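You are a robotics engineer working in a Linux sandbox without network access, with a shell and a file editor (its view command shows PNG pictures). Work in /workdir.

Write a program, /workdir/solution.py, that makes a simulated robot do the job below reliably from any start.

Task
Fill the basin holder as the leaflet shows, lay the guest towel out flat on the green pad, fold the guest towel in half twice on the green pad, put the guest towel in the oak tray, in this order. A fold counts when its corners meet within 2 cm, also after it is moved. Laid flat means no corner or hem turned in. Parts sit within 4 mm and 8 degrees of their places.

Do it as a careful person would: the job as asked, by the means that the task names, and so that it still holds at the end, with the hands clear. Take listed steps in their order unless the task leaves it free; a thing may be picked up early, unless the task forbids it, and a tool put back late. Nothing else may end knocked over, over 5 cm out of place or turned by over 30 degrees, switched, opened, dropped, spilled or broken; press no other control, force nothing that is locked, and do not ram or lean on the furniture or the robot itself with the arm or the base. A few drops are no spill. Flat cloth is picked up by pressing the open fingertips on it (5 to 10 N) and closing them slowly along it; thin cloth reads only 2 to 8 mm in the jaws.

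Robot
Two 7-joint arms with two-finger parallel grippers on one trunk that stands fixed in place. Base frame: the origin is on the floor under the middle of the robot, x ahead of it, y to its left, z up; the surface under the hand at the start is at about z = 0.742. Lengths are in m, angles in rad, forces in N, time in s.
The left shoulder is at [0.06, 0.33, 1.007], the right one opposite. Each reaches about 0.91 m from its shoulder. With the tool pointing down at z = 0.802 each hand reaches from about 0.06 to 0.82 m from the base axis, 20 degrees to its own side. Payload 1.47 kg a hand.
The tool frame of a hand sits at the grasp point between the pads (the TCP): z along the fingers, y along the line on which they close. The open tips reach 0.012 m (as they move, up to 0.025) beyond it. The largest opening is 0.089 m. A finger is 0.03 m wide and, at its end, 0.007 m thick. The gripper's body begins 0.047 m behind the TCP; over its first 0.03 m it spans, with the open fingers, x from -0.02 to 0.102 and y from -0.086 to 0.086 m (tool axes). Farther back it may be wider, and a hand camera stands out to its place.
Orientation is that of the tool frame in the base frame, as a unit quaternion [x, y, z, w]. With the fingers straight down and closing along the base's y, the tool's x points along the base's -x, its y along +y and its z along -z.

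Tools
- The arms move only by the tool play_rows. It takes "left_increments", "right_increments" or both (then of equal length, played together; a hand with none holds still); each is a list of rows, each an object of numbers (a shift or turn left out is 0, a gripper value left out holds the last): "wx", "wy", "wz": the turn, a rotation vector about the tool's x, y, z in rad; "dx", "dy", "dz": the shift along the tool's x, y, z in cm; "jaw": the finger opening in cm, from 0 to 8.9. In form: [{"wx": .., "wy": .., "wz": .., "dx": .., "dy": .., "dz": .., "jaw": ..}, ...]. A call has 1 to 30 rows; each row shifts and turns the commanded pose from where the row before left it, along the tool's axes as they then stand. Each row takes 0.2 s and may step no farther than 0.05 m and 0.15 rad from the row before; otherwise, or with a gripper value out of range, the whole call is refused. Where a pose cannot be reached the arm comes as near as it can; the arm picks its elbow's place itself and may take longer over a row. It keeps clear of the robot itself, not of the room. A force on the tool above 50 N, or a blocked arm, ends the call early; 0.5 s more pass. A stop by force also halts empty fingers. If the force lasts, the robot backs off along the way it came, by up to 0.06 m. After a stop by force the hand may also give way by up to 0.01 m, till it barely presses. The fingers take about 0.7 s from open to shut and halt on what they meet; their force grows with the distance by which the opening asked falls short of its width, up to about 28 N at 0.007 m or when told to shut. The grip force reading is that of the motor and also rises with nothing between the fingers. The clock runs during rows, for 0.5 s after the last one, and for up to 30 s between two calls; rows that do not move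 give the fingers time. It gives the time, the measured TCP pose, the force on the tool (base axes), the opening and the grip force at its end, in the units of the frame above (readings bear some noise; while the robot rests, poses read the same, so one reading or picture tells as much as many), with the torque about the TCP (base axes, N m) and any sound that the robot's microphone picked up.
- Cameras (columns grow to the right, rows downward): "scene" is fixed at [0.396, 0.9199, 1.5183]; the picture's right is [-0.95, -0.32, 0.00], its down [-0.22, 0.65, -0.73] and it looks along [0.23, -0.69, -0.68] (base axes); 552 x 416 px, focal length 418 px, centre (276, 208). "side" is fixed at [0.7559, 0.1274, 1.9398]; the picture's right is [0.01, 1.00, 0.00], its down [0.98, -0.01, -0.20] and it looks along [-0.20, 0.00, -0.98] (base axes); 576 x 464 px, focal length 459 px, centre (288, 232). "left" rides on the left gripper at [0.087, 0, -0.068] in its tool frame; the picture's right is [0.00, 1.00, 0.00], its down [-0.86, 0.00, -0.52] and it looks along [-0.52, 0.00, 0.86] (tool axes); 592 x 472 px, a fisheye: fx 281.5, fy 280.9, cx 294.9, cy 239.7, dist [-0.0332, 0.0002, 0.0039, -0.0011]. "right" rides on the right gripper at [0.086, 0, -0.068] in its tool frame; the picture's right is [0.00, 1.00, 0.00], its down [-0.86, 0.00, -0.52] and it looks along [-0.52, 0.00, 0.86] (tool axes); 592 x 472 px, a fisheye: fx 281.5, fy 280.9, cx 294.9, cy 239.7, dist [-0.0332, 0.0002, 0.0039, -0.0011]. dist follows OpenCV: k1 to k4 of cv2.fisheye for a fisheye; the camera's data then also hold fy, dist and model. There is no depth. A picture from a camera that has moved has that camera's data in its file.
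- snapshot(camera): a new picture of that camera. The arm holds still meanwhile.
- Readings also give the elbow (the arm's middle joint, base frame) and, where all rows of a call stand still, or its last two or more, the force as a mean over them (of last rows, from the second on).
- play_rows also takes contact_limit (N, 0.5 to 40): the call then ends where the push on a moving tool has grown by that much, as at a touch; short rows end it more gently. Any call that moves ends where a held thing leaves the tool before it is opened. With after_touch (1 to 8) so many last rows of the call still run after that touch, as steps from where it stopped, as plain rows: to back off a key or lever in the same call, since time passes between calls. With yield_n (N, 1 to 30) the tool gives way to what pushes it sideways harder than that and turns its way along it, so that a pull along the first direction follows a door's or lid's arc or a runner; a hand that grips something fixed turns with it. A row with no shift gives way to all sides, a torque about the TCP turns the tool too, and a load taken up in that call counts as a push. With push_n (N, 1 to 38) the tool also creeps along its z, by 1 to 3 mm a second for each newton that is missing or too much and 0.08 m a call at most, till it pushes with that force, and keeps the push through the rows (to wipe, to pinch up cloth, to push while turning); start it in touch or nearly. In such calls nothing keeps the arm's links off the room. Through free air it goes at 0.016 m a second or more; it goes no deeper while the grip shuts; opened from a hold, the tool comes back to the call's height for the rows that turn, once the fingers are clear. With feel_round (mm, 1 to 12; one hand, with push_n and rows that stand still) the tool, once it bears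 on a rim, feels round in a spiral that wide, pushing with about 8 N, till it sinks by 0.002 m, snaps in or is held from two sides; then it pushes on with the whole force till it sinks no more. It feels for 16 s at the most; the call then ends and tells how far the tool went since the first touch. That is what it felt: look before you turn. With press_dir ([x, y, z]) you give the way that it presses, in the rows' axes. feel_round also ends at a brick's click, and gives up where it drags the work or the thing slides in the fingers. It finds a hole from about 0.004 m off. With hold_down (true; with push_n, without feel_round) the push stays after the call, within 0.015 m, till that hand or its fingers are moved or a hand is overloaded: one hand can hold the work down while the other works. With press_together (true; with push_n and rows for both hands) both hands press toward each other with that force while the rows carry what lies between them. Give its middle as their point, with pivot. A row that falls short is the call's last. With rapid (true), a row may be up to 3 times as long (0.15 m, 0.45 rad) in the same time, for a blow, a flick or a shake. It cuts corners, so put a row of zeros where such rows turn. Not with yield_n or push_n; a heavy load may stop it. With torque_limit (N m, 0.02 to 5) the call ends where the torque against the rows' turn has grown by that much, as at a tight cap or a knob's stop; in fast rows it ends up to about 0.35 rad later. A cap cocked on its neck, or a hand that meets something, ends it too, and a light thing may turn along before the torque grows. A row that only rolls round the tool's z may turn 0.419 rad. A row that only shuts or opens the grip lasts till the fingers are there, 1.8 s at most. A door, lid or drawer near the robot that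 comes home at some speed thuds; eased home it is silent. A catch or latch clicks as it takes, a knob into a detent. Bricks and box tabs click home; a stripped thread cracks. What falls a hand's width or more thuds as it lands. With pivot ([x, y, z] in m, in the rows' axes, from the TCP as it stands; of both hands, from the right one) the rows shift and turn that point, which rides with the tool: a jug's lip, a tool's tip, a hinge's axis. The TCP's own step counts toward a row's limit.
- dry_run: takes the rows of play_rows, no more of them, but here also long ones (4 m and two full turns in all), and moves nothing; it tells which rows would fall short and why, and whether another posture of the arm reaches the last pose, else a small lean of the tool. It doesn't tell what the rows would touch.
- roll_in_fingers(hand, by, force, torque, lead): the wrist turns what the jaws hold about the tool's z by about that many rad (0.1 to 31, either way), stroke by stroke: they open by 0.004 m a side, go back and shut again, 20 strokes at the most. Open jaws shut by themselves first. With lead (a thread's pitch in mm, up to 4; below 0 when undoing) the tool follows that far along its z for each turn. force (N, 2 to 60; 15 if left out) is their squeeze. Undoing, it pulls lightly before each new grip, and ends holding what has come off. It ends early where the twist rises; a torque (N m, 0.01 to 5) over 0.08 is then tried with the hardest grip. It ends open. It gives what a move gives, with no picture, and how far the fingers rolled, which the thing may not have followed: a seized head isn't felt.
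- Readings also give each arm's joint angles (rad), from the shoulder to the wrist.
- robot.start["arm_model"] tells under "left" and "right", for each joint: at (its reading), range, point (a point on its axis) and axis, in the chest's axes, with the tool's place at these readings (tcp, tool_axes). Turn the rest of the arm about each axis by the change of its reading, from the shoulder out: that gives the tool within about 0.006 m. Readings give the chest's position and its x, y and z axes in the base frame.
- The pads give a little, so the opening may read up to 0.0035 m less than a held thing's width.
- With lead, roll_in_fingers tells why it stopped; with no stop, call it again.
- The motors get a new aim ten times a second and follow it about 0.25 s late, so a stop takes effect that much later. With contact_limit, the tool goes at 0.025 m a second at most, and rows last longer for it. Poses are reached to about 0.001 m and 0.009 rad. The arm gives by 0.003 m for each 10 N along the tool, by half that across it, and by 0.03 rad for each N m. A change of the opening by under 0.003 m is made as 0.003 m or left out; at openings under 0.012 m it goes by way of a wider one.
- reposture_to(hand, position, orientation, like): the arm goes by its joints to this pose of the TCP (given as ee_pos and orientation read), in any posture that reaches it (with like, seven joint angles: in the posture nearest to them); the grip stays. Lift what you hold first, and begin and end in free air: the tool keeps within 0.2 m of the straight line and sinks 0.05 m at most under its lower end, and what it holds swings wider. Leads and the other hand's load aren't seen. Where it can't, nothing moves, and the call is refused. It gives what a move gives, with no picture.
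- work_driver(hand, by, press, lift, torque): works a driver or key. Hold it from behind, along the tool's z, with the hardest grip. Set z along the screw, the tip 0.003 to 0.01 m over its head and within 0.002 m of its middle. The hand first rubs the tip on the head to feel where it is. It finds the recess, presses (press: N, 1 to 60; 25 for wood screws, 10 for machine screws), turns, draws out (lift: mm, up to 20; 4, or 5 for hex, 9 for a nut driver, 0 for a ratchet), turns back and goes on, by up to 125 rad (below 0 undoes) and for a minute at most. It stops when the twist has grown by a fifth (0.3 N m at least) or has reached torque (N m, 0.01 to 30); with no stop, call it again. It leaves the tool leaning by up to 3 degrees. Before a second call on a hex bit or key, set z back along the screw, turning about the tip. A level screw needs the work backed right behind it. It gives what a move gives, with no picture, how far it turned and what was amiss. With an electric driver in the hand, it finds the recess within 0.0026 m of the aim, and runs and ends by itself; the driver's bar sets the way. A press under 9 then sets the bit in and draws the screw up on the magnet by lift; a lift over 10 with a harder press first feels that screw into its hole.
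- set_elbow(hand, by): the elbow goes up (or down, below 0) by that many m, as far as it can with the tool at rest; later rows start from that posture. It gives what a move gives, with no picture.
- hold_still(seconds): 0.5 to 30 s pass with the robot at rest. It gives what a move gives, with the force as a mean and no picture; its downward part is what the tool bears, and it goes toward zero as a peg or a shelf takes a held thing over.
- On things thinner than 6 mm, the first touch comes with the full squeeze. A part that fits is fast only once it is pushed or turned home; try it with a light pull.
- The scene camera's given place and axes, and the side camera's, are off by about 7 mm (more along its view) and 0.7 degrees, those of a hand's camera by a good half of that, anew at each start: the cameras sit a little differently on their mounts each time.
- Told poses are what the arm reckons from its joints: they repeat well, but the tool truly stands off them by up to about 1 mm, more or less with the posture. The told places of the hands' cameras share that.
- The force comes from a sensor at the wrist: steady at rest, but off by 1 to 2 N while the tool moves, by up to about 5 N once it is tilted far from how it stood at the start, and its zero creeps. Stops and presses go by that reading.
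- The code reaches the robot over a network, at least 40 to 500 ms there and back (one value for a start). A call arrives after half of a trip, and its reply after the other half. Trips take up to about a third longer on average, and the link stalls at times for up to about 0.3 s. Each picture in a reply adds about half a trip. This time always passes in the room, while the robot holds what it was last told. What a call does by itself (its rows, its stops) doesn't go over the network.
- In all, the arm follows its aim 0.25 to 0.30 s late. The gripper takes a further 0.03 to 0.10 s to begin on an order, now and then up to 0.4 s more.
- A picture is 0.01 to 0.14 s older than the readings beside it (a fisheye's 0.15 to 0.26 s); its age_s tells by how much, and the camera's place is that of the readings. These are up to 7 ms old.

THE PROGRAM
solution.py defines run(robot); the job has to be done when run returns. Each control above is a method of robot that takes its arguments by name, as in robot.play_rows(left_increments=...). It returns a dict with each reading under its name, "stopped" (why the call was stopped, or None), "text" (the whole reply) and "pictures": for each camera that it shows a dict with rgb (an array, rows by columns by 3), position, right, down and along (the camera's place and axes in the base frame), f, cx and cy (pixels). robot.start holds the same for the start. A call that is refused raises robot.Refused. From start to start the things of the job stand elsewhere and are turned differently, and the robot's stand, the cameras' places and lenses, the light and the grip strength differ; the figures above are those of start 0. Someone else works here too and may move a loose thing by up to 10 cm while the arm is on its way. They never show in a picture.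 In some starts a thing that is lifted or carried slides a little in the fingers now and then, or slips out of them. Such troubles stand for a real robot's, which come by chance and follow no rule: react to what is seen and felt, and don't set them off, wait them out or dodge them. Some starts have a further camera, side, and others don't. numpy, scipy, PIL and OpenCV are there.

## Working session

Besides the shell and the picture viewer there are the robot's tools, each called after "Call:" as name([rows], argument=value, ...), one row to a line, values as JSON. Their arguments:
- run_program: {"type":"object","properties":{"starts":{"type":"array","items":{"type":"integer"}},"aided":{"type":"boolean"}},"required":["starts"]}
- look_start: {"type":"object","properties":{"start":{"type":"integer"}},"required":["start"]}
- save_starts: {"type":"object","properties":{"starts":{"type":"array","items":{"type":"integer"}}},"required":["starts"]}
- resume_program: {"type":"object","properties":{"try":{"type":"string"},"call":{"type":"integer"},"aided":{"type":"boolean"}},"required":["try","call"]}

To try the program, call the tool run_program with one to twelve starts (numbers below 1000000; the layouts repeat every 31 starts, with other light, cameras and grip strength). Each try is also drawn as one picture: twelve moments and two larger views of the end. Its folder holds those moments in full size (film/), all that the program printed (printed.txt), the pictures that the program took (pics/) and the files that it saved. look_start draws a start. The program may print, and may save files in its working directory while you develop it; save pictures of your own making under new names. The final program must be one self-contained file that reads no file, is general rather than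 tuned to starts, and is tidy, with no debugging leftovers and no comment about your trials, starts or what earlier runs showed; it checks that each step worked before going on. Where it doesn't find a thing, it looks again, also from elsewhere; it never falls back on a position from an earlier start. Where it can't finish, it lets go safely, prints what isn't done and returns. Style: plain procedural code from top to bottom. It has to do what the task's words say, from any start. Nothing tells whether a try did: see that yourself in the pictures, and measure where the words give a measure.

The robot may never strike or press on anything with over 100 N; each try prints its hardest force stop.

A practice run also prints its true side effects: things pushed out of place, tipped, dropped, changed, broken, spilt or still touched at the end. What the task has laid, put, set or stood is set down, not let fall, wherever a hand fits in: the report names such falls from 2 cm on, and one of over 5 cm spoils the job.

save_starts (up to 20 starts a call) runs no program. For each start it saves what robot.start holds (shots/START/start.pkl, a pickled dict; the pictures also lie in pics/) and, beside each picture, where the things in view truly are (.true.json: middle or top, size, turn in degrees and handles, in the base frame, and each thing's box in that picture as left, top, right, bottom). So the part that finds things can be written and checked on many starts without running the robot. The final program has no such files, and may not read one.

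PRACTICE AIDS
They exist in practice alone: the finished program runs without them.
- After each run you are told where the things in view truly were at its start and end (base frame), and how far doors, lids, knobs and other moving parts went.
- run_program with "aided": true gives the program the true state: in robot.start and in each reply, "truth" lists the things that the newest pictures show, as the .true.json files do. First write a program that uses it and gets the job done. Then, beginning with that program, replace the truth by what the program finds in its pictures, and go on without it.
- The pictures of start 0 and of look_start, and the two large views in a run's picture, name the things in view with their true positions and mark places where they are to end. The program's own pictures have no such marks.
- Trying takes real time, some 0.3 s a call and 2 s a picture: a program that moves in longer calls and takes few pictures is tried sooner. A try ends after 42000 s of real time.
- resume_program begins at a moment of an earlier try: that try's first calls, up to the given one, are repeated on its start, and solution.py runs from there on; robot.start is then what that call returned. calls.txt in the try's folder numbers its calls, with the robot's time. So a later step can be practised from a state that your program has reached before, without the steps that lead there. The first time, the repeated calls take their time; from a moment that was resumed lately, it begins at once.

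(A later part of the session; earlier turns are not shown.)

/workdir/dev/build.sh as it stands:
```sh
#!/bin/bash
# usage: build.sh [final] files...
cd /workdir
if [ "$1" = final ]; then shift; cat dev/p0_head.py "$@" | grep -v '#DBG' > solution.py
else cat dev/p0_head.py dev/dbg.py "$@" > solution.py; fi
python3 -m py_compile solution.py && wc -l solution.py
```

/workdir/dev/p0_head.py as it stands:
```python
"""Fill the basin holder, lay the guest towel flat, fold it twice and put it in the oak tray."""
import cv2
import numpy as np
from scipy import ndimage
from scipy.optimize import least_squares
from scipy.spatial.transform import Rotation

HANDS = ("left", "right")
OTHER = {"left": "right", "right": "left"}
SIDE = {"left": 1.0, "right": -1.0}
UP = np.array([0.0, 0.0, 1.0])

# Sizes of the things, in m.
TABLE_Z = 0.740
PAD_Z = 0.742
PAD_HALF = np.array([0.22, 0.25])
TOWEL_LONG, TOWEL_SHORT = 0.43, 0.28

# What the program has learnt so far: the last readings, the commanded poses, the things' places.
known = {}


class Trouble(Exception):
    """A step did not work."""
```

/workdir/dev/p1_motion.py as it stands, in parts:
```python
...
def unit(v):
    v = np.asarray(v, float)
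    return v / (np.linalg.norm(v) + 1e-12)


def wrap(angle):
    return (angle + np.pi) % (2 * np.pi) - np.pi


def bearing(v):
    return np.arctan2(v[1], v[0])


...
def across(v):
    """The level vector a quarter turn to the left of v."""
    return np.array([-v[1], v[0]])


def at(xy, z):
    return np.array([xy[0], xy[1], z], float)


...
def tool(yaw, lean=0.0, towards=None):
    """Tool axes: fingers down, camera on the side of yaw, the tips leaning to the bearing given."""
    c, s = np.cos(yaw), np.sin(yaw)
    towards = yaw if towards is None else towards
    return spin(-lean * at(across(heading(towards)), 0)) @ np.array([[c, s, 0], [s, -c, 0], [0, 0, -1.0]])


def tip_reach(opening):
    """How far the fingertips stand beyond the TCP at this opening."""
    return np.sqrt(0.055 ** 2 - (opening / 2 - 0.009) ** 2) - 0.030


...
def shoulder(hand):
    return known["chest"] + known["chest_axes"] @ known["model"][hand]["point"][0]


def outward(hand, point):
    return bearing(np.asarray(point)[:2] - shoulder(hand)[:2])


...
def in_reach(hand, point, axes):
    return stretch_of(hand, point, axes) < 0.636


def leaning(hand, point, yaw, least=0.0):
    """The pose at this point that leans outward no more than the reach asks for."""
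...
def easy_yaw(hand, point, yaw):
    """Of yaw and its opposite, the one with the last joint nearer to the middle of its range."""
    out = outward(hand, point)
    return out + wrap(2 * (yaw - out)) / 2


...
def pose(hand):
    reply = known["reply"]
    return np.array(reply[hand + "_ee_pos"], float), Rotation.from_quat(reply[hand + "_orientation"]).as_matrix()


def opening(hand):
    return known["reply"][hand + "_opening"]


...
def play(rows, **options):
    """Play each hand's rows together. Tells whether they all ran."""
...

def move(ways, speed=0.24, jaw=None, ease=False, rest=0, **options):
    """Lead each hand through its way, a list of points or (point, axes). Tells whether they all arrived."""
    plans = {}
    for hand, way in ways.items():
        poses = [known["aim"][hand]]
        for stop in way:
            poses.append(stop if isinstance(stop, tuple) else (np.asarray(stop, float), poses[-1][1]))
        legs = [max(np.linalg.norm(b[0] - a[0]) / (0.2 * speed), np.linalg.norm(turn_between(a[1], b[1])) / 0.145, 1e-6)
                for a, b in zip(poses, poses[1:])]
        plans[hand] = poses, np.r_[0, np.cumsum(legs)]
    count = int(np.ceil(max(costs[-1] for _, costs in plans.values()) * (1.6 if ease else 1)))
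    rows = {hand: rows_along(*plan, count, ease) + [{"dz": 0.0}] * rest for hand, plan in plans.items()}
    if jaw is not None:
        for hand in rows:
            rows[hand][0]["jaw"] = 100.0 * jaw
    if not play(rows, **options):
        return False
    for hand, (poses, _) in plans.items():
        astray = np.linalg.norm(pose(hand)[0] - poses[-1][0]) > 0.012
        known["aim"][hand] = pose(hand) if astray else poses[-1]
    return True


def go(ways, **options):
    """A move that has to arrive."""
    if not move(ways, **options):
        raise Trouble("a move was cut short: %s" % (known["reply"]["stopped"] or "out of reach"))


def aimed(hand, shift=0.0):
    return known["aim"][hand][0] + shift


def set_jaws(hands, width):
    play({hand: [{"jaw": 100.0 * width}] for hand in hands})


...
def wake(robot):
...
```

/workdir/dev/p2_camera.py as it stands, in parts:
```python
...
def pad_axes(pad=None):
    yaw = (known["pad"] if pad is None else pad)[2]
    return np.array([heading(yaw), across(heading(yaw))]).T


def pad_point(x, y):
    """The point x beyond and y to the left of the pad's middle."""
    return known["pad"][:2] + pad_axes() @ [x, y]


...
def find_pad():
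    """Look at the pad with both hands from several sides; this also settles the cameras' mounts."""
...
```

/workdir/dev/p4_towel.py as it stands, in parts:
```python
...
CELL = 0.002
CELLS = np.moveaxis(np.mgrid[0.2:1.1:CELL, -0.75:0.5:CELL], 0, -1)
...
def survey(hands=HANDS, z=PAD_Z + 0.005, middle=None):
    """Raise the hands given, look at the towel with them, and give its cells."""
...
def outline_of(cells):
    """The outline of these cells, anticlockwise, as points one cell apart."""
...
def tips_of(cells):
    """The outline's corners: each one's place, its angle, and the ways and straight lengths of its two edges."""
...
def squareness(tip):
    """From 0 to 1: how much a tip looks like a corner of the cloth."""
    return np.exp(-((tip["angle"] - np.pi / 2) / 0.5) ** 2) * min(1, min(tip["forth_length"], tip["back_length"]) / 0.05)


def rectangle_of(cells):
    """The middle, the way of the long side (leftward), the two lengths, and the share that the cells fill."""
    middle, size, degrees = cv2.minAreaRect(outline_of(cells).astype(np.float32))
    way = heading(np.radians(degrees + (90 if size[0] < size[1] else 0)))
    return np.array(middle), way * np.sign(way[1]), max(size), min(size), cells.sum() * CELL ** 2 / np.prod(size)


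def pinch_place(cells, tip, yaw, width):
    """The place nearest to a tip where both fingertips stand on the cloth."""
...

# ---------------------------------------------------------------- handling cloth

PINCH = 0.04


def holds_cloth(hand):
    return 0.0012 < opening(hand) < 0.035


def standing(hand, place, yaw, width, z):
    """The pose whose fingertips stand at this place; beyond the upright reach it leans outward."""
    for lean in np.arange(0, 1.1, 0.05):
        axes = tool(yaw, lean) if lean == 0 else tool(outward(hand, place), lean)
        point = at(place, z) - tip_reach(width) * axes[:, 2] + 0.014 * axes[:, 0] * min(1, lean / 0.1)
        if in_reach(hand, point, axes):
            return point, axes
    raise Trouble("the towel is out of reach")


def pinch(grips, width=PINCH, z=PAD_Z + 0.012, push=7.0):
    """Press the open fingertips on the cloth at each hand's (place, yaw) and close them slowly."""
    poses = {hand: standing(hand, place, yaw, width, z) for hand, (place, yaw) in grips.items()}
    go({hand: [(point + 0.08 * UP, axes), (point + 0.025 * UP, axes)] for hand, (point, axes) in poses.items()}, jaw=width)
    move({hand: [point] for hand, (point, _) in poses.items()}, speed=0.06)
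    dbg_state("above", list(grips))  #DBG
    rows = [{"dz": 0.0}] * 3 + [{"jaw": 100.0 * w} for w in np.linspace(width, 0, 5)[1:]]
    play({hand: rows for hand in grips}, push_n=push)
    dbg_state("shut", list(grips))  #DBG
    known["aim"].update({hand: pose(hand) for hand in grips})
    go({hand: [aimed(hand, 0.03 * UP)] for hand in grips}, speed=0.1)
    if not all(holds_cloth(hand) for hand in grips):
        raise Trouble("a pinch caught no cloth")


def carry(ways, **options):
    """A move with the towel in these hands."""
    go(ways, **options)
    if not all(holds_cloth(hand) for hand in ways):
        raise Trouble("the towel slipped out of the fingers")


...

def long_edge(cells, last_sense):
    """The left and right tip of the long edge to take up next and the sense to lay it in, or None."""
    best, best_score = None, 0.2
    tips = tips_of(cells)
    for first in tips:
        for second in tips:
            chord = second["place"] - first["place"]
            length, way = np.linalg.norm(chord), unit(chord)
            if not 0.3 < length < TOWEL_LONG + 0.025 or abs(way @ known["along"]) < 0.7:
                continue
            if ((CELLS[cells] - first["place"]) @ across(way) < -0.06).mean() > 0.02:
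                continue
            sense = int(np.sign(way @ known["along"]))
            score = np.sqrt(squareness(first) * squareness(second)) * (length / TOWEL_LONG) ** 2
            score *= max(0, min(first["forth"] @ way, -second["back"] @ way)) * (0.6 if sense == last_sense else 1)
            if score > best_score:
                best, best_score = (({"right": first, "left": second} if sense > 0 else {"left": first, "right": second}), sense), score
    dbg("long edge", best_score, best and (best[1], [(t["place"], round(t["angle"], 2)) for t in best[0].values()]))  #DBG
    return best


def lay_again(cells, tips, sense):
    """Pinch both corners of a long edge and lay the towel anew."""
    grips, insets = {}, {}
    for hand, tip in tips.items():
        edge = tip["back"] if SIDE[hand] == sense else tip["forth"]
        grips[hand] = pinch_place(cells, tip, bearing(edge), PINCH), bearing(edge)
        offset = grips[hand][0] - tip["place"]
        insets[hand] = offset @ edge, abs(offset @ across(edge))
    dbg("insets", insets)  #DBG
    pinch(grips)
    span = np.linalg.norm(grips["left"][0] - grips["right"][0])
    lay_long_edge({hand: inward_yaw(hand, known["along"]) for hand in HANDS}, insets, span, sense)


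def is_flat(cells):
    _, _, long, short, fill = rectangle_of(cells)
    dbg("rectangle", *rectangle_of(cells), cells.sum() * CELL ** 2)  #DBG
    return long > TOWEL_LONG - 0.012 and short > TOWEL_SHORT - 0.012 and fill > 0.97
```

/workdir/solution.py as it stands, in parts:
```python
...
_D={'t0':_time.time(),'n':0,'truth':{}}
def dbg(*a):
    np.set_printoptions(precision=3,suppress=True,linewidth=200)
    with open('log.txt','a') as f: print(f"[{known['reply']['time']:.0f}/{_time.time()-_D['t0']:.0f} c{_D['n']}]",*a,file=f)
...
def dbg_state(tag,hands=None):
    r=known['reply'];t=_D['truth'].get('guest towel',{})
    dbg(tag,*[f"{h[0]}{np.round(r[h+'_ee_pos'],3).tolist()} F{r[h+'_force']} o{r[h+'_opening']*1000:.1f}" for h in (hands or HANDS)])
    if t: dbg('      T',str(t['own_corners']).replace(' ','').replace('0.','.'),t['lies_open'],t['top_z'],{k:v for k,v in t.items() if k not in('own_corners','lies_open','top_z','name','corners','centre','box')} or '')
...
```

View /workdir/v/a.png

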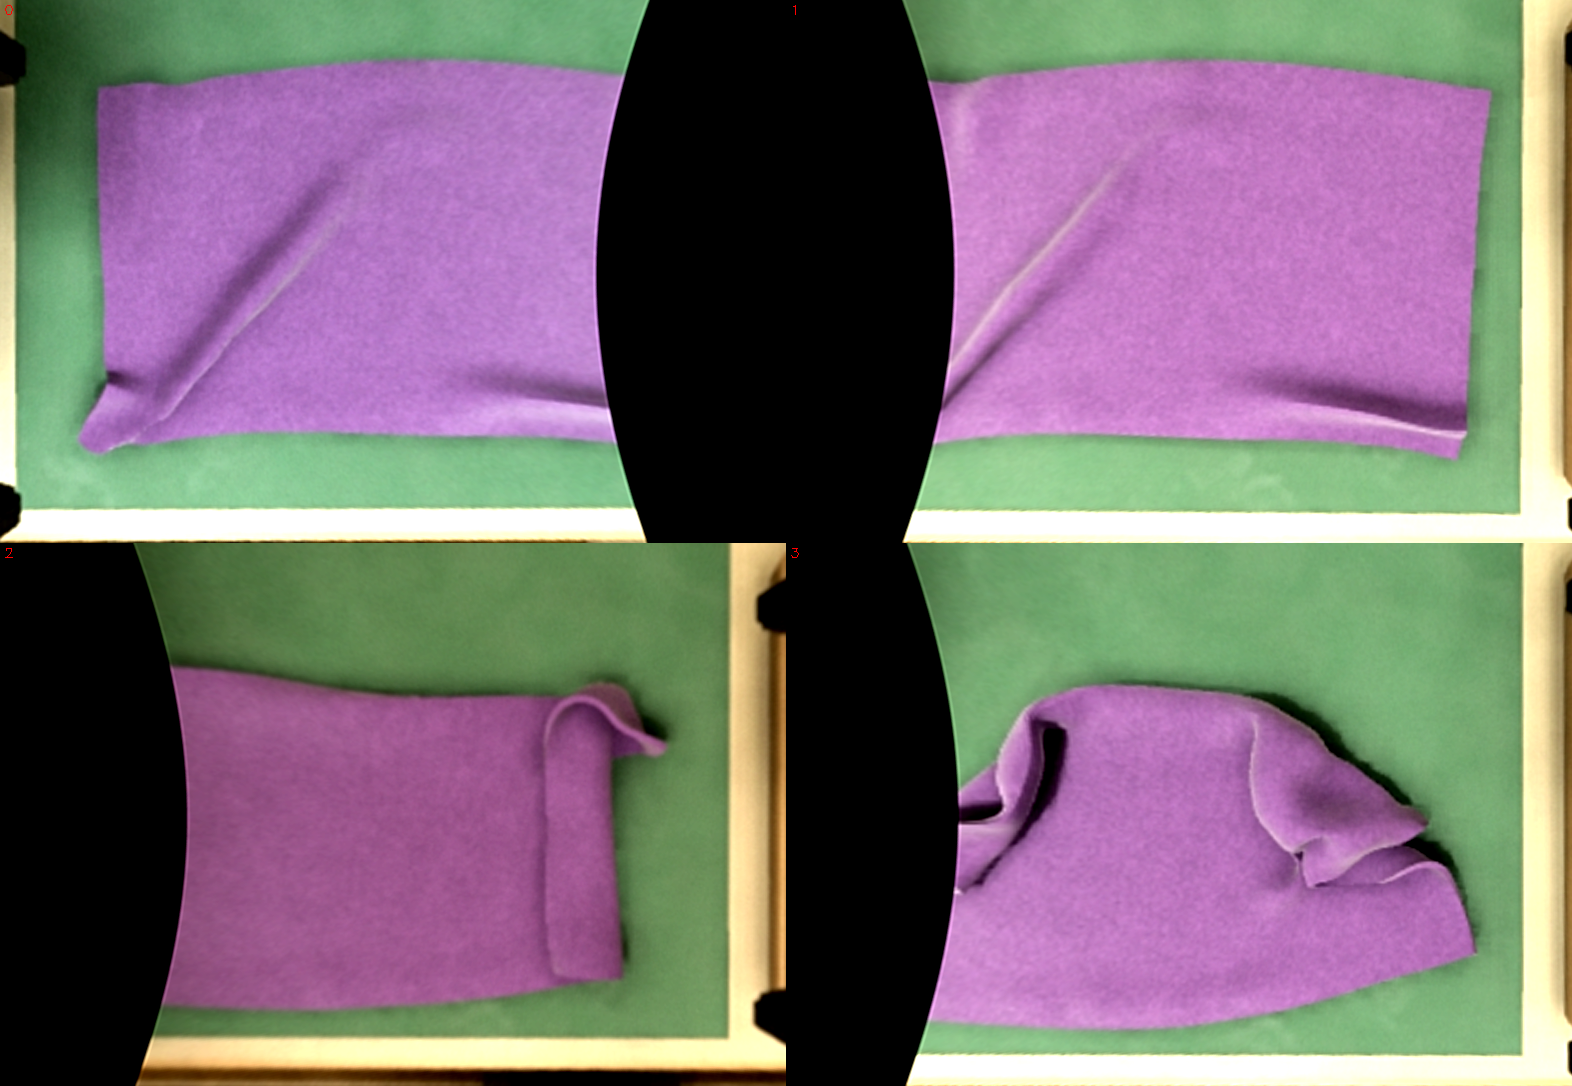

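```bash
cd /workdir; python3 - <<'E'
s=open('dev/p1_motion.py').read()
s=s.replace('''def move(ways,''','''def roll_of(hand, point, axes):
    """About the last joint's angle in this pose: 0 with the camera on the far side."""
    out = outward(hand, point)
    upright = Rotation.align_vectors([-UP], [axes[:, 2]])[0].as_matrix() @ axes
    return wrap(bearing(upright[:, 0]) - out)


def move(ways,''')
s=s.replace('''            poses.append(stop if isinstance(stop, tuple) else (np.asarray(stop, float), poses[-1][1]))
''','''            stop = stop if isinstance(stop, tuple) else (np.asarray(stop, float), poses[-1][1])
            rolls = roll_of(hand, *poses[-1]), roll_of(hand, *stop)
            if abs(rolls[0] - rolls[1]) > 2.2:
                middle = (poses[-1][0] + stop[0]) / 2
                poses.append(leaning(hand, middle, outward(hand, middle) + np.mean(rolls)))
            poses.append(stop)
''')
open('dev/p1_motion.py','w').write(s)

s=open('dev/p4_towel.py').read()
a=s.index('# ---------------------------------------------------------------- handling cloth')
s=s[:a]+'''# ---------------------------------------------------------------- handling cloth

PINCH = 0.06
LOW = PAD_Z + 0.047


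def holds_cloth(hand):
    return 0.0012 < opening(hand) < 0.04


def standing(hand, place, yaw, width, z):
    """The pose whose fingertips stand at this place; beyond the upright reach it leans outward."""
    for lean in np.arange(0, 1.1, 0.05):
        axes = tool(yaw, lean) if lean == 0 else tool(outward(hand, place), lean)
        point = at(place, z) - tip_reach(width) * axes[:, 2] + 0.014 * axes[:, 0] * min(1, lean / 0.1)
        if in_reach(hand, point, axes):
            return point, axes
    raise Trouble("the towel is out of reach")


def stand_on(grips, width, z):
    """Bring the fingertips down to just over the cloth at each hand's (place, yaw)."""
    poses = {hand: standing(hand, place, yaw, width, z) for hand, (place, yaw) in grips.items()}
    go({hand: [(at(point, max(point[2] + 0.02, min(aimed(hand)[2], 0.86))), axes), (point + 0.015 * UP, axes), point]
        for hand, (point, axes) in poses.items()}, jaw=width)


def press_rows(rows, push):
    """Play these rows with the fingertips pressed on the cloth."""
    done = play({hand: [{"dz": 0.0}] * 3 + part for hand, part in rows.items()}, push_n=push)
    known["aim"].update({hand: pose(hand) for hand in rows})
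    return done


def pinch(grips, width=PINCH, z=PAD_Z + 0.02):
    """Press the open fingertips on the cloth at each hand's (place, yaw) and close them slowly."""
    for wider in (0.0, 0.01, 0.02):
        start = min(width + wider, 0.088)
        stand_on(grips, start, z)
        dbg_state("above", list(grips))  #DBG
        widths = list(np.arange(start, 0.013, -V["step"])[1:]) + [0.0]
        rows = [{"jaw": 100.0 * w, "dx": 0.06 * (-1) ** k} for k, w in enumerate(widths)] + [{"dz": 0.0}] * 2
        press_rows({hand: rows for hand in grips}, V["push"])
        dbg_state("shut", list(grips))  #DBG
        move({hand: [aimed(hand, 0.025 * UP)] for hand in grips}, speed=0.1)
        grips = {hand: grip for hand, grip in grips.items() if not holds_cloth(hand)}
        if not grips:
            return
        dbg("MISSED", list(grips))  #DBG
    raise Trouble("a pinch caught no cloth")


def carry(ways, **options):
    """A move with the towel in these hands."""
    go(ways, **options)
    if not all(holds_cloth(hand) for hand in ways):
        raise Trouble("the towel slipped out of the fingers")


def hand_span():
    return (aimed("left") - aimed("right"))[:2] @ known["along"]


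def draw_taut(most):
    """Draw the hands apart till the cloth between them pulls, up to the span given; give the span."""
    along = at(known["along"], 0)
    if not move({hand: [aimed(hand, SIDE[hand] * along * (most - hand_span()) / 2)] for hand in HANDS}, speed=0.025, contact_limit=2.5):
        dbg_state("taut")  #DBG
    if not all(holds_cloth(hand) for hand in HANDS):
        raise Trouble("the towel slipped out of the fingers")
    return hand_span()


def both_ends(middle, span):
    return {hand: middle + SIDE[hand] * known["along"] * span / 2 for hand in HANDS}


def hang_up(ends, yaws, way, hang, drag=0.04):
    """Lift cloth that hangs so far to where it is laid from, moving along way, to these ends."""
    carry({hand: [aimed(hand, 0.03 * UP), leaning(hand, at(ends[hand] - way * (hang + drag), PAD_Z + hang + 0.035), yaws[hand])]
           for hand in ends}, speed=0.2)


def lay_down(ends, yaws, way, z=LOW, tilt=0.0):
    """Lower the hanging cloth along a slope, so that it trails behind the hands."""
    ways = {}
    for hand, end in ends.items():
        ways[hand] = [leaning(hand, at(end - 0.03 * way, z + 0.014), yaws[hand]), leaning(hand, at(end, z), yaws[hand])]
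        if tilt:
            ways[hand] = [(point, tool(yaws[hand], tilt, bearing(-way))) for point, _ in ways[hand]]
    carry(ways, speed=0.16)


def release(hands, way, width=0.03):
    """Open the fingers so that the trailing one stays put, and lift them off."""
    go({hand: [aimed(hand, at(way * width / 2, 0))] for hand in hands}, jaw=width, speed=0.04)
    dbg_state("opened")  #DBG
    go({hand: [aimed(hand, at(0.01 * way, 0.05))] for hand in hands}, speed=0.12)


def let_go():
    """Put down whatever cloth the hands hold, and open them."""
    known["aim"] = {hand: pose(hand) for hand in HANDS}
    high = [hand for hand in HANDS if holds_cloth(hand) and aimed(hand)[2] > 0.83]
    if high:
        ends = both_ends(known["spot"] + 0.1 * across(known["along"]), 0.26)
        move({hand: [leaning(hand, at(ends[hand], 0.82), bearing(known["aim"][hand][1][:, 0]))] for hand in high}, speed=0.15)
    set_jaws(HANDS, 0.05)


# ---------------------------------------------------------------- laying the towel flat

def inward_yaws():
    return {hand: bearing(-SIDE[hand] * known["along"]) for hand in HANDS}


def lay_long_edge(yaws, insets, span, sense):
    """Hang the towel by the long edge in the hands and lay it on its spot, away from the robot if sense is 1."""
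    way = -sense * across(known["along"])
    inset = np.mean([insets[hand][1] for hand in HANDS])
    middle = known["spot"] + way * (TOWEL_SHORT / 2 - inset - 0.03) + known["along"] * (insets["right"][0] - insets["left"][0]) / 2
    full = TOWEL_LONG - insets["left"][0] - insets["right"][0]
    hang_up(both_ends(middle, min(span, full - 0.025)), yaws, way, TOWEL_SHORT - inset)
    span = draw_taut(full + 0.015)
    dbg_state("hung %.3f of %.3f" % (span, full))  #DBG
    lay_down(both_ends(middle, span - 0.003), yaws, way)
    dbg_state("laid")  #DBG
    release(HANDS, way)


def pinch_tip(hand, cells, tip):
    """Pinch a tip with the jaws closing along its middle line; give how far from the tip the hold is."""
    yaw = easy_yaw(hand, tip["place"], bearing(across(tip["inward"])))
    yaw = bearing(standing(hand, tip["place"] + 0.045 * tip["inward"], yaw, PINCH, PAD_Z)[1][:, 0])
    place = pinch_place(cells, tip, yaw, PINCH)
    dbg("tip", tip["place"], tip["angle"], place, yaw)  #DBG
    pinch({hand: (place, yaw)})
    return np.linalg.norm(place - tip["place"])


def edge_grip(cells, tip, edge):
    """The (place, yaw) for pinching a corner with the pleat along this edge, and its insets along and across it."""
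    place = pinch_place(cells, tip, bearing(edge), PINCH)
    return (place, bearing(edge)), ((place - tip["place"]) @ edge, abs((place - tip["place"]) @ across(edge)))


def shake_out(cells):
    """Open a heap: hang it by a tip, then by its diagonal, then by a long edge."""
    spot, along, far = known["spot"], known["along"], -across(known["along"])
    diagonal = np.hypot(TOWEL_LONG, TOWEL_SHORT)
    middle = CELLS[cells].mean(0)
    tips = [tip for tip in tips_of(cells) if np.linalg.norm(tip["place"] - shoulder("right")[:2]) < 0.89]
    if not tips:
        raise Trouble("no tip of the towel is in reach")
    tip = max(tips, key=lambda tip: np.linalg.norm(tip["place"] - middle) + 0.04 * squareness(tip) - 0.03 * tip["angle"]
              - 0.25 * (tip["place"] - middle) @ along)
    go({"left": [(at(spot + 0.36 * along - 0.1 * far, 1.02), tool(-np.pi / 2))]})
    right_inset = pinch_tip("right", cells, tip)

    # Hung by any point, the towel's lowest point is a corner; it is drawn out as the tail of a strip.
    yaws = {hand: bearing(far) for hand in HANDS}
    line, top = spot - 0.03 * far, PAD_Z + diagonal - right_inset + 0.03
    carry({"right": [aimed("right", 0.06 * UP), leaning("right", at(line + 0.08 * along, top - 0.1), yaws["right"]),
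                     leaning("right", at(line + 0.1 * along, top), yaws["right"])]}, speed=0.2, rest=2)
    dbg_state("up")  #DBG
    carry({"right": [leaning("right", at(line - 0.37 * along, 0.92), yaws["right"])]}, speed=0.17)
    dbg_state("strip")  #DBG
    cells = survey(["left"], middle=line - 0.07 * along)
    tip = max(tips_of(cells), key=lambda tip: (tip["place"] - line) @ along + 0.03 * squareness(tip))
    left_inset = pinch_tip("left", cells, tip)

    # Laid down by the diagonal, the towel shows its other two corners.
    full = diagonal - right_inset - left_inset
    left_end = spot - 0.12 * far + 0.14 * along
    hang_up(both_ends(left_end - along * full / 2, full - 0.07), yaws, -far, TOWEL_LONG * TOWEL_SHORT / diagonal)
    span = draw_taut(full + 0.01)
    dbg_state("diagonal %.3f of %.3f" % (span, full))  #DBG
    ends = both_ends(left_end - along * span / 2, span - 0.003)
    lay_down(ends, yaws, -far, 0.81)
    dbg_state("W")  #DBG
    set_jaws(["right"], 0.03)
    cells = survey(["right"], middle=spot - 0.02 * along)
    tips = [tip for tip in tips_of(cells) if (left_end - tip["place"]) @ along > 0.2 and (tip["place"] - left_end) @ far > 0.08]
    if not tips:
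        raise Trouble("the towel shows no side corner")
    tip = max(tips, key=lambda tip: (tip["place"] - left_end) @ far + 0.05 * squareness(tip))
    grip, insets = edge_grip(cells, tip, tip["forth"])
    dbg("side", tip["place"], tip["angle"], grip)  #DBG
    pinch({"right": grip})
    lay_long_edge({"left": V["yaw"], "right": inward_yaws()["right"]}, {"left": (0.7 * left_inset,) * 2, "right": insets}, TOWEL_LONG, 1)
    return 1


'''+s[s.index('def long_edge('):s.index('def lay_again(')]+'''def lay_again(cells, tips, sense):
    """Pinch both corners of a long edge and lay the towel anew."""
    grips, insets = {}, {}
    for hand, tip in tips.items():
        grips[hand], insets[hand] = edge_grip(cells, tip, tip["back"] if SIDE[hand] == sense else tip["forth"])
    pinch(grips)
    lay_long_edge(inward_yaws(), insets, hand_span(), sense)


def corners_of(cells):
    """The outline's points nearest to its rectangle's corners, by hand and by sense (1 for the far ones)."""
    middle, along, long, short, _ = rectangle_of(cells)
    line = np.r_[outline_of(cells), [tip["place"] for tip in tips_of(cells)]]
    return {(hand, sense): line[np.argmax((line - middle) @ (SIDE[hand] * along - sense * across(along)))]
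            for hand in HANDS for sense in (1, -1)}


def stroke(strokes):
    """Draw the closed fingertips over the cloth, for each hand from a place by a shift."""
    yaws = inward_yaws()
    stand_on({hand: (place, yaws[hand]) for hand, (place, _) in strokes.items()}, 0.0, PAD_Z + 0.02)
    count = int(np.ceil(max(np.linalg.norm(shift) for _, shift in strokes.values()) / 0.006))
    press_rows({hand: [dict(zip(("dx", "dy", "dz"), (100 * known["aim"][hand][1].T @ at(shift / count, 0)).tolist()))] * count
                for hand, (_, shift) in strokes.items()}, V["stroke"])
    dbg_state("stroked")  #DBG


def is_flat(cells):
    _, _, long, short, fill = rectangle_of(cells)
    dbg("rectangle", *rectangle_of(cells), cells.sum() * CELL ** 2)  #DBG
    return long > TOWEL_LONG - 0.012 and short > TOWEL_SHORT - 0.012 and fill > 0.97


def fold_lengthwise(cells):
    """Lift the towel by its middle line, so that the halves hang together, and lay it down again."""
    corners, yaws, along = corners_of(cells), inward_yaws(), known["along"]
    grips = {}
    for hand in HANDS:
        edge = SIDE[hand] * across(unit(corners[hand, -1] - corners[hand, 1]))
        grips[hand] = (corners[hand, 1] + corners[hand, -1]) / 2 + 0.017 * edge, bearing(edge)
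    pinch(grips)
    way = across(along)
    middle = known["spot"] + 0.05 * way
    hang_up(both_ends(middle, hand_span()), yaws, way, TOWEL_SHORT / 2, 0.03)
    dbg_state("hung")  #DBG
    lay_down(both_ends(middle, hand_span()), yaws, way, tilt=V["tilt"])
    dbg_state("laid")  #DBG
    release(HANDS, way)


'''
open('dev/p4_towel.py','w').write(s)
s=open('dev/p0_head.py').read().replace("0.43, 0.28","0.43, 0.27"); open('dev/p0_head.py','w').write(s)
E
cat > dev/e4.py <<'E'
V={}
def run(robot):
    wake(robot)
    rng=np.random.default_rng(int(abs(robot.start['left_ee_pos'][0])*1e4))
    V.update(step=rng.choice([0.0032,0.006]),push=float(rng.choice([6,9])),yaw=rng.choice([0,0,-1.57]),stroke=float(rng.choice([3,6])),tilt=rng.choice([0,0.5]))
    dbg('V',V)
    if "truth" in robot.start: _D['truth'].update({t['name']:t for t in robot.start['truth']})
    find_pad()
    dbg('pad',known['pad'],_D['truth'].get('green pad'))
    known["along"]=pad_axes()[:,1]
    known["spot"]=pad_point(max(-0.06,0.57-known["pad"][0]),-0.01)
    sense=0;n=0;ok=False
    try:
      for attempt in range(4):
        try:
            cells=survey(); is_flat(cells)
            if n>=1 and cells.sum()*CELL**2>0.097: ok=True; break
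            if attempt==3: break
            edge=long_edge(cells,sense)
            if edge:
                sense=edge[1]; lay_again(cells,*edge); n+=1
            else: sense=shake_out(cells)
        except Trouble as e:
            dbg('TROUBLE',e); dbg_state('trouble'); let_go()
      if ok:
        c=corners_of(cells); way=-sense*across(known['along'])
        stroke({h:(c[h,sense]-0.012*way-SIDE[h]*0.02*known['along'],0.035*way+SIDE[h]*0.008*known['along']) for h in HANDS})
        cells=survey(); is_flat(cells)
        fold_lengthwise(cells)
        is_flat(survey())
    except Trouble as e: dbg('TROUBLE',e)
E
dev/build.sh dev/p1_motion.py dev/p2_camera.py dev/p4_towel.py dev/e4.py; python3 -m pyflakes solution.py 2>&1 | head
```

```text
856 solution.py
python3.13: No module named pyflakes
```

Call:
run_program(starts=[1,2,3,8,13,15,16,19,21,25,26,29], aided=true)

```text
start 1: the program ran to its end; ended at 174 s after 76 calls; force stops 0; side effects: none; picture: runs/008_start1/film.png
truly, at the start (base frame, m): basin holder middle [0.63, 0.32, 0.755], turned 174.0 degrees; toothbrush tube middle [0.857, 0.379, 0.79], turned -126.0 degrees; tooth beaker middle [0.556, 0.471, 0.783], turned -85.0 degrees; mouthwash bottle middle [0.7, 0.47, 0.782], turned -135.0 degrees; hand cream bottle middle [0.476, 0.45, 0.782], turned -165.0 degrees; wrapped soap middle [0.637, 0.478, 0.762], turned 85.0 degrees; guest towel middle [0.626, -0.018, 0.764], its own corners [[0.511, -0.042, 0.745], [0.615, -0.096, 0.745], [0.759, -0.117, 0.745], [0.531, -0.035, 0.787]], 26% lying open; green pad top [0.678, 0.0, 0.742], turned -90.0 degrees; towel tray top [0.638, -0.39, 0.746], turned -90.0 degrees; oak tray middle [0.638, -0.39, 0.754], turned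 -90.0 degrees
truly, at the end (base frame, m): basin holder middle [0.63, 0.32, 0.755], turned 174.0 degrees; toothbrush tube middle [0.857, 0.379, 0.79], turned -126.0 degrees; tooth beaker middle [0.556, 0.471, 0.783], turned -85.0 degrees; mouthwash bottle middle [0.7, 0.47, 0.782], turned -135.0 degrees; hand cream bottle middle [0.476, 0.45, 0.782], turned -165.0 degrees; wrapped soap middle [0.637, 0.478, 0.762], turned 85.0 degrees; guest towel middle [0.637, -0.012, 0.748], its own corners [[0.715, 0.203, 0.745], [0.67, 0.203, 0.745], [0.674, -0.227, 0.746], [0.704, -0.232, 0.745]], 56% lying open; green pad top [0.678, 0.0, 0.742], turned -90.0 degrees; towel tray top [0.638, -0.39, 0.746], turned -90.0 degrees; oak tray middle [0.638, -0.39, 0.754], turned -90.0 degrees

start 2: the program ran to its end; ended at 133 s after 57 calls; force stops 0; side effects: towel tray was pushed out of place; picture: runs/008_start2/film.png
truly, at the start (base frame, m): basin holder middle [0.614, 0.261, 0.755], turned -1.0 degrees; toothbrush tube middle [0.815, 0.367, 0.79], turned -60.0 degrees; tooth beaker middle [0.547, 0.507, 0.783], turned -5.0 degrees; mouthwash bottle middle [0.77, 0.438, 0.782], turned -53.0 degrees; hand cream bottle middle [0.461, 0.385, 0.782], turned 97.0 degrees; wrapped soap middle [0.632, 0.404, 0.762], turned 103.0 degrees; guest towel middle [0.594, -0.033, 0.764], its own corners [[0.475, -0.03, 0.745], [0.566, -0.099, 0.745], [0.742, -0.119, 0.745], [0.503, -0.047, 0.793]], 26% lying open; green pad top [0.628, -0.05, 0.742], turned -90.0 degrees; towel tray top [0.588, -0.44, 0.746], turned -90.0 degrees; oak tray middle [0.588, -0.44, 0.754], turned -90.0 degrees
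truly, at the end (base frame, m): basin holder middle [0.614, 0.261, 0.755], turned -1.0 degrees; toothbrush tube middle [0.815, 0.367, 0.79], turned -60.0 degrees; tooth beaker middle [0.547, 0.507, 0.783], turned -5.0 degrees; mouthwash bottle middle [0.77, 0.438, 0.782], turned -53.0 degrees; hand cream bottle middle [0.461, 0.385, 0.782], turned 97.0 degrees; wrapped soap middle [0.632, 0.404, 0.762], turned 103.0 degrees; guest towel middle [0.56, -0.071, 0.748], its own corners [[0.473, 0.146, 0.745], [0.705, 0.124, 0.745], [0.651, -0.303, 0.757], [0.555, -0.251, 0.745]], 80% lying open; green pad top [0.628, -0.05, 0.742], turned -90.0 degrees; towel tray top [0.841, -0.2, 0.748], turned -39.0 degrees; oak tray middle [0.841, -0.2, 0.756], turned -39.0 degrees

start 3: the program ran to its end; ended at 165 s after 67 calls; force stops 0; side effects: none; picture: runs/008_start3/film.png
truly, at the start (base frame, m): basin holder middle [0.633, 0.54, 0.755], turned -75.0 degrees; toothbrush tube middle [0.741, 0.345, 0.79], turned -95.0 degrees; tooth beaker middle [0.805, 0.382, 0.783], turned -81.0 degrees; mouthwash bottle middle [0.481, 0.598, 0.782], turned -58.0 degrees; hand cream bottle middle [0.493, 0.514, 0.782], turned 172.0 degrees; wrapped soap middle [0.494, 0.384, 0.762], turned 156.0 degrees; guest towel middle [0.576, 0.003, 0.764], its own corners [[0.483, -0.06, 0.745], [0.587, -0.071, 0.749], [0.727, -0.05, 0.749], [0.512, -0.042, 0.802]], 26% lying open; green pad top [0.628, 0.05, 0.742], turned -90.0 degrees; towel tray top [0.588, -0.34, 0.746], turned -90.0 degrees; oak tray middle [0.588, -0.34, 0.754], turned -90.0 degrees
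truly, at the end (base frame, m): basin holder middle [0.633, 0.54, 0.755], turned -75.0 degrees; toothbrush tube middle [0.741, 0.345, 0.79], turned -95.0 degrees; tooth beaker middle [0.805, 0.382, 0.783], turned -81.0 degrees; mouthwash bottle middle [0.481, 0.598, 0.782], turned -58.0 degrees; hand cream bottle middle [0.493, 0.514, 0.782], turned 172.0 degrees; wrapped soap middle [0.494, 0.384, 0.762], turned 156.0 degrees; guest towel middle [0.611, 0.006, 0.755], its own corners [[0.628, 0.26, 0.748], [0.556, 0.063, 0.748], [0.488, -0.206, 0.75], [0.659, -0.171, 0.763]], 43% lying open; green pad top [0.628, 0.05, 0.742], turned -90.0 degrees; towel tray top [0.588, -0.34, 0.746], turned -90.0 degrees; oak tray middle [0.588, -0.34, 0.754], turned -90.0 degrees

start 8: the program ran to its end; ended at 179 s after 76 calls; force stops 0; side effects: none; picture: runs/008_start8/film.png
truly, at the start (base frame, m): basin holder middle [0.449, 0.217, 0.755], turned 0.0 degrees; toothbrush tube middle [0.631, 0.192, 0.79], turned -115.0 degrees; tooth beaker middle [0.461, 0.441, 0.783], turned 71.0 degrees; mouthwash bottle middle [0.627, 0.249, 0.782], turned -95.0 degrees; hand cream bottle middle [0.32, 0.389, 0.782], turned -141.0 degrees; wrapped soap middle [0.545, 0.356, 0.762], turned -64.0 degrees; guest towel middle [0.501, -0.134, 0.763], its own corners [[0.4, -0.196, 0.745], [0.505, -0.213, 0.749], [0.654, -0.215, 0.745], [0.421, -0.173, 0.798]], 27% lying open; green pad top [0.528, -0.1, 0.742], turned -90.0 degrees; towel tray top [0.488, -0.49, 0.746], turned -90.0 degrees
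truly, at the end (base frame, m): basin holder middle [0.449, 0.217, 0.755], turned 0.0 degrees; toothbrush tube middle [0.631, 0.192, 0.79], turned -115.0 degrees; tooth beaker middle [0.461, 0.441, 0.783], turned 71.0 degrees; mouthwash bottle middle [0.627, 0.249, 0.782], turned -95.0 degrees; hand cream bottle middle [0.32, 0.389, 0.782], turned -141.0 degrees; wrapped soap middle [0.545, 0.356, 0.762], turned -64.0 degrees; guest towel middle [0.591, -0.113, 0.748], its own corners [[0.67, 0.105, 0.745], [0.629, 0.104, 0.745], [0.63, -0.332, 0.745], [0.65, -0.33, 0.745]], 55% lying open; green pad top [0.528, -0.1, 0.742], turned -90.0 degrees; towel tray top [0.488, -0.49, 0.746], turned -90.0 degrees; oak tray middle [0.488, -0.49, 0.754], turned -90.0 degrees

start 13: the program ran to its end; ended at 131 s after 61 calls; force stops 0; side effects: none; picture: runs/008_start13/film.png
truly, at the start (base frame, m): basin holder middle [0.563, 0.431, 0.755], turned -172.0 degrees; toothbrush tube middle [0.713, 0.548, 0.79], turned -65.0 degrees; tooth beaker middle [0.808, 0.38, 0.783], turned -133.0 degrees; mouthwash bottle middle [0.425, 0.547, 0.782], turned -13.0 degrees; hand cream bottle middle [0.595, 0.564, 0.782], turned -95.0 degrees; wrapped soap middle [0.644, 0.538, 0.762], turned 164.0 degrees; guest towel middle [0.645, 0.107, 0.763], its own corners [[0.529, 0.129, 0.745], [0.616, 0.033, 0.746], [0.756, -0.021, 0.745], [0.547, 0.109, 0.793]], 27% lying open; green pad top [0.628, 0.1, 0.742], turned -90.0 degrees; towel tray top [0.588, -0.29, 0.746], turned -90.0 degrees; oak tray middle [0.588, -0.29, 0.754], turned -90.0 degrees
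truly, at the end (base frame, m): basin holder middle [0.563, 0.431, 0.755], turned -172.0 degrees; toothbrush tube middle [0.713, 0.548, 0.79], turned -65.0 degrees; tooth beaker middle [0.808, 0.38, 0.783], turned -133.0 degrees; mouthwash bottle middle [0.425, 0.547, 0.782], turned -13.0 degrees; hand cream bottle middle [0.595, 0.564, 0.782], turned -95.0 degrees; wrapped soap middle [0.644, 0.538, 0.762], turned 164.0 degrees; guest towel middle [0.631, 0.025, 0.753], its own corners [[0.662, 0.282, 0.745], [0.499, 0.079, 0.746], [0.554, -0.18, 0.757], [0.664, -0.086, 0.763]], 43% lying open; green pad top [0.628, 0.1, 0.742], turned -90.0 degrees; towel tray top [0.588, -0.29, 0.746], turned -90.0 degrees; oak tray middle [0.588, -0.29, 0.754], turned -90.0 degrees

start 15: the program ran to its end; ended at 147 s after 61 calls; force stops 0; side effects: none; picture: runs/008_start15/film.png
truly, at the start (base frame, m): basin holder middle [0.619, 0.394, 0.755], turned 2.0 degrees; toothbrush tube middle [0.693, 0.471, 0.79], turned -67.0 degrees; tooth beaker middle [0.581, 0.526, 0.783], turned 59.0 degrees; mouthwash bottle middle [0.8, 0.494, 0.782], turned 94.0 degrees; hand cream bottle middle [0.442, 0.441, 0.782], turned -25.0 degrees; wrapped soap middle [0.701, 0.574, 0.762], turned 36.0 degrees; guest towel middle [0.596, 0.002, 0.764], its own corners [[0.487, 0.036, 0.745], [0.571, -0.069, 0.745], [0.7, -0.135, 0.746], [0.5, 0.007, 0.781]], 26% lying open; green pad top [0.628, 0.05, 0.742], turned -90.0 degrees; towel tray top [0.588, -0.34, 0.746], turned -90.0 degrees; oak tray middle [0.588, -0.34, 0.754], turned -90.0 degrees
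truly, at the end (base frame, m): basin holder middle [0.619, 0.394, 0.755], turned 2.0 degrees; toothbrush tube middle [0.693, 0.471, 0.79], turned -67.0 degrees; tooth beaker middle [0.581, 0.526, 0.783], turned 59.0 degrees; mouthwash bottle middle [0.8, 0.494, 0.782], turned 94.0 degrees; hand cream bottle middle [0.442, 0.441, 0.782], turned -25.0 degrees; wrapped soap middle [0.701, 0.574, 0.762], turned 36.0 degrees; guest towel middle [0.616, 0.017, 0.755], its own corners [[0.62, 0.26, 0.745], [0.536, 0.1, 0.75], [0.503, -0.197, 0.76], [0.658, -0.171, 0.764]], 41% lying open; green pad top [0.628, 0.05, 0.742], turned -90.0 degrees; towel tray top [0.588, -0.34, 0.746], turned -90.0 degrees; oak tray middle [0.588, -0.34, 0.754], turned -90.0 degrees

start 16: the program ran to its end; ended at 131 s after 60 calls; force stops 0; side effects: none; picture: runs/008_start16/film.png
truly, at the start (base frame, m): basin holder middle [0.487, 0.376, 0.755], turned 169.0 degrees; toothbrush tube middle [0.742, 0.298, 0.79], turned -118.0 degrees; tooth beaker middle [0.516, 0.526, 0.783], turned 95.0 degrees; mouthwash bottle middle [0.663, 0.332, 0.782], turned -37.0 degrees; hand cream bottle middle [0.7, 0.453, 0.782], turned -178.0 degrees; wrapped soap middle [0.732, 0.384, 0.762], turned 84.0 degrees; guest towel middle [0.595, -0.053, 0.765], its own corners [[0.478, -0.033, 0.745], [0.563, -0.124, 0.745], [0.707, -0.17, 0.745], [0.496, -0.054, 0.779]], 26% lying open; green pad top [0.578, 0.0, 0.742], turned -90.0 degrees; towel tray top [0.538, -0.39, 0.746], turned -90.0 degrees; oak tray middle [0.538, -0.39, 0.754], turned -90.0 degrees
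truly, at the end (base frame, m): basin holder middle [0.487, 0.376, 0.755], turned 169.0 degrees; toothbrush tube middle [0.742, 0.298, 0.79], turned -118.0 degrees; tooth beaker middle [0.516, 0.526, 0.783], turned 95.0 degrees; mouthwash bottle middle [0.663, 0.332, 0.782], turned -37.0 degrees; hand cream bottle middle [0.7, 0.453, 0.782], turned -178.0 degrees; wrapped soap middle [0.732, 0.384, 0.762], turned 84.0 degrees; guest towel middle [0.555, -0.006, 0.751], its own corners [[0.636, 0.225, 0.746], [0.517, 0.157, 0.745], [0.44, -0.202, 0.749], [0.603, -0.043, 0.759]], 62% lying open; green pad top [0.578, 0.0, 0.742], turned -90.0 degrees; towel tray top [0.538, -0.39, 0.746], turned -90.0 degrees; oak tray middle [0.538, -0.39, 0.754], turned -90.0 degrees

start 19: the program ran to its end; ended at 180 s after 79 calls; force stops 1, the hardest at 63 N; side effects: none; picture: runs/008_start19/film.png
truly, at the start (base frame, m): basin holder middle [0.633, 0.42, 0.755], turned 95.0 degrees; toothbrush tube middle [0.669, 0.208, 0.79], turned -112.0 degrees; tooth beaker middle [0.462, 0.415, 0.783], turned 83.0 degrees; mouthwash bottle middle [0.781, 0.233, 0.782], turned -68.0 degrees; hand cream bottle middle [0.616, 0.199, 0.782], turned -146.0 degrees; wrapped soap middle [0.724, 0.232, 0.762], turned 175.0 degrees; guest towel middle [0.604, -0.027, 0.764], its own corners [[0.491, -0.037, 0.745], [0.589, -0.102, 0.745], [0.704, -0.155, 0.745], [0.519, -0.04, 0.809]], 26% lying open; green pad top [0.628, -0.1, 0.742], turned -90.0 degrees; towel tray top [0.588, -0.49, 0.746], turned -90.0 degrees
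truly, at the end (base frame, m): basin holder middle [0.633, 0.42, 0.755], turned 95.0 degrees; toothbrush tube middle [0.669, 0.208, 0.79], turned -112.0 degrees; tooth beaker middle [0.462, 0.415, 0.783], turned 83.0 degrees; mouthwash bottle middle [0.781, 0.233, 0.782], turned -68.0 degrees; hand cream bottle middle [0.616, 0.199, 0.782], turned -146.0 degrees; wrapped soap middle [0.724, 0.232, 0.762], turned 175.0 degrees; guest towel middle [0.612, -0.147, 0.753], its own corners [[0.656, 0.112, 0.753], [0.512, -0.091, 0.752], [0.519, -0.353, 0.745], [0.66, -0.303, 0.745]], 41% lying open; green pad top [0.628, -0.1, 0.742], turned -90.0 degrees; towel tray top [0.597, -0.468, 0.746], turned -88.0 degrees; oak tray middle [0.597, -0.468, 0.754], turned -88.0 degrees

start 21: the program ran to its end; ended at 222 s after 81 calls; force stops 0; side effects: none; picture: runs/008_start21/film.png
truly, at the start (base frame, m): basin holder middle [0.492, 0.318, 0.755], turned 3.0 degrees; toothbrush tube middle [0.663, 0.258, 0.79], turned -125.0 degrees; tooth beaker middle [0.387, 0.416, 0.783], turned 160.0 degrees; mouthwash bottle middle [0.64, 0.471, 0.782], turned 65.0 degrees; hand cream bottle middle [0.566, 0.402, 0.782], turned 62.0 degrees; wrapped soap middle [0.703, 0.413, 0.762], turned -143.0 degrees; guest towel middle [0.595, 0.007, 0.764], its own corners [[0.491, 0.034, 0.745], [0.562, -0.062, 0.745], [0.69, -0.133, 0.745], [0.502, 0.023, 0.801]], 26% lying open; green pad top [0.578, -0.05, 0.742], turned -90.0 degrees; towel tray top [0.538, -0.44, 0.746], turned -90.0 degrees
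truly, at the end (base frame, m): basin holder middle [0.492, 0.318, 0.755], turned 3.0 degrees; toothbrush tube middle [0.663, 0.258, 0.79], turned -125.0 degrees; tooth beaker middle [0.387, 0.416, 0.783], turned 160.0 degrees; mouthwash bottle middle [0.64, 0.471, 0.782], turned 65.0 degrees; hand cream bottle middle [0.566, 0.402, 0.782], turned 62.0 degrees; wrapped soap middle [0.703, 0.413, 0.762], turned -143.0 degrees; guest towel middle [0.594, -0.077, 0.754], its own corners [[0.617, 0.168, 0.746], [0.459, -0.059, 0.745], [0.49, -0.267, 0.762], [0.64, -0.248, 0.765]], 46% lying open; green pad top [0.578, -0.05, 0.742], turned -90.0 degrees; towel tray top [0.554, -0.422, 0.746], turned -93.0 degrees; oak tray middle [0.554, -0.422, 0.754], turned -93.0 degrees

start 25: the program ran to its end; ended at 136 s after 58 calls; force stops 0; side effects: none; picture: runs/008_start25/film.png
truly, at the start (base frame, m): basin holder middle [0.493, 0.244, 0.755], turned -1.0 degrees; toothbrush tube middle [0.569, 0.31, 0.79], turned -70.0 degrees; tooth beaker middle [0.372, 0.418, 0.783], turned -104.0 degrees; mouthwash bottle middle [0.668, 0.228, 0.782], turned 60.0 degrees; hand cream bottle middle [0.411, 0.319, 0.782], turned -98.0 degrees; wrapped soap middle [0.803, 0.098, 0.762], turned -52.0 degrees; guest towel middle [0.484, -0.116, 0.764], its own corners [[0.38, -0.168, 0.745], [0.47, -0.193, 0.753], [0.604, -0.22, 0.745], [0.404, -0.141, 0.803]], 26% lying open; green pad top [0.528, -0.1, 0.742], turned -90.0 degrees; towel tray top [0.488, -0.49, 0.746], turned -90.0 degrees
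truly, at the end (base frame, m): basin holder middle [0.493, 0.244, 0.755], turned -1.0 degrees; toothbrush tube middle [0.569, 0.31, 0.79], turned -70.0 degrees; tooth beaker middle [0.372, 0.418, 0.783], turned -104.0 degrees; mouthwash bottle middle [0.668, 0.228, 0.782], turned 60.0 degrees; hand cream bottle middle [0.411, 0.319, 0.782], turned -98.0 degrees; wrapped soap middle [0.803, 0.098, 0.762], turned -52.0 degrees; guest towel middle [0.596, -0.11, 0.751], its own corners [[0.628, 0.092, 0.745], [0.664, 0.097, 0.747], [0.63, -0.334, 0.756], [0.645, -0.317, 0.745]], 48% lying open; green pad top [0.528, -0.1, 0.742], turned -90.0 degrees; towel tray top [0.488, -0.49, 0.746], turned -90.0 degrees; oak tray middle [0.488, -0.49, 0.754], turned -90.0 degrees

start 26: the program ran to its end; ended at 160 s after 71 calls; force stops 0; side effects: none; picture: runs/008_start26/film.png
truly, at the start (base frame, m): basin holder middle [0.576, 0.256, 0.755], turned 4.0 degrees; toothbrush tube middle [0.691, 0.353, 0.79], turned -60.0 degrees; tooth beaker middle [0.613, 0.443, 0.783], turned 42.0 degrees; mouthwash bottle middle [0.769, 0.254, 0.782], turned 46.0 degrees; hand cream bottle middle [0.596, 0.351, 0.782], turned -32.0 degrees; wrapped soap middle [0.831, 0.374, 0.762], turned 86.0 degrees; guest towel middle [0.665, -0.075, 0.764], its own corners [[0.568, -0.132, 0.745], [0.661, -0.153, 0.751], [0.811, -0.154, 0.747], [0.582, -0.107, 0.798]], 27% lying open; green pad top [0.678, -0.05, 0.742], turned -90.0 degrees; towel tray top [0.638, -0.44, 0.746], turned -90.0 degrees; oak tray middle [0.638, -0.44, 0.754], turned -90.0 degrees
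truly, at the end (base frame, m): basin holder middle [0.576, 0.256, 0.755], turned 4.0 degrees; toothbrush tube middle [0.691, 0.353, 0.79], turned -60.0 degrees; tooth beaker middle [0.613, 0.443, 0.783], turned 42.0 degrees; mouthwash bottle middle [0.769, 0.254, 0.782], turned 46.0 degrees; hand cream bottle middle [0.596, 0.351, 0.782], turned -32.0 degrees; wrapped soap middle [0.831, 0.374, 0.762], turned 86.0 degrees; guest towel middle [0.663, -0.126, 0.752], its own corners [[0.713, 0.133, 0.754], [0.606, -0.095, 0.745], [0.532, -0.33, 0.744], [0.694, -0.233, 0.745]], 41% lying open; green pad top [0.678, -0.05, 0.742], turned -90.0 degrees; towel tray top [0.639, -0.44, 0.746], turned -90.0 degrees; oak tray middle [0.639, -0.44, 0.754], turned -90.0 degrees

start 29: the program ran to its end; ended at 179 s after 78 calls; force stops 0; side effects: none; picture: runs/008_start29/film.png
truly, at the start (base frame, m): basin holder middle [0.51, 0.282, 0.755], turned 2.0 degrees; toothbrush tube middle [0.657, 0.358, 0.79], turned -116.0 degrees; tooth beaker middle [0.56, 0.418, 0.783], turned -57.0 degrees; mouthwash bottle middle [0.758, 0.255, 0.782], turned -55.0 degrees; hand cream bottle middle [0.463, 0.44, 0.782], turned -62.0 degrees; wrapped soap middle [0.674, 0.273, 0.762], turned -57.0 degrees; guest towel middle [0.589, -0.011, 0.764], its own corners [[0.481, -0.047, 0.745], [0.581, -0.09, 0.745], [0.741, -0.1, 0.745], [0.492, -0.032, 0.791]], 27% lying open; green pad top [0.578, -0.05, 0.742], turned -90.0 degrees; towel tray top [0.538, -0.44, 0.746], turned -90.0 degrees; oak tray middle [0.538, -0.44, 0.754], turned -90.0 degrees
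truly, at the end (base frame, m): basin holder middle [0.51, 0.282, 0.755], turned 2.0 degrees; toothbrush tube middle [0.657, 0.358, 0.79], turned -116.0 degrees; tooth beaker middle [0.56, 0.418, 0.783], turned -57.0 degrees; mouthwash bottle middle [0.758, 0.255, 0.782], turned -55.0 degrees; hand cream bottle middle [0.463, 0.44, 0.782], turned -62.0 degrees; wrapped soap middle [0.674, 0.273, 0.762], turned -57.0 degrees; guest towel middle [0.594, -0.096, 0.752], its own corners [[0.655, 0.152, 0.748], [0.549, -0.063, 0.745], [0.434, -0.295, 0.751], [0.656, -0.267, 0.745]], 46% lying open; green pad top [0.578, -0.05, 0.742], turned -90.0 degrees; towel tray top [0.538, -0.44, 0.746], turned -90.0 degrees; oak tray middle [0.538, -0.44, 0.754], turned -90.0 degrees
```

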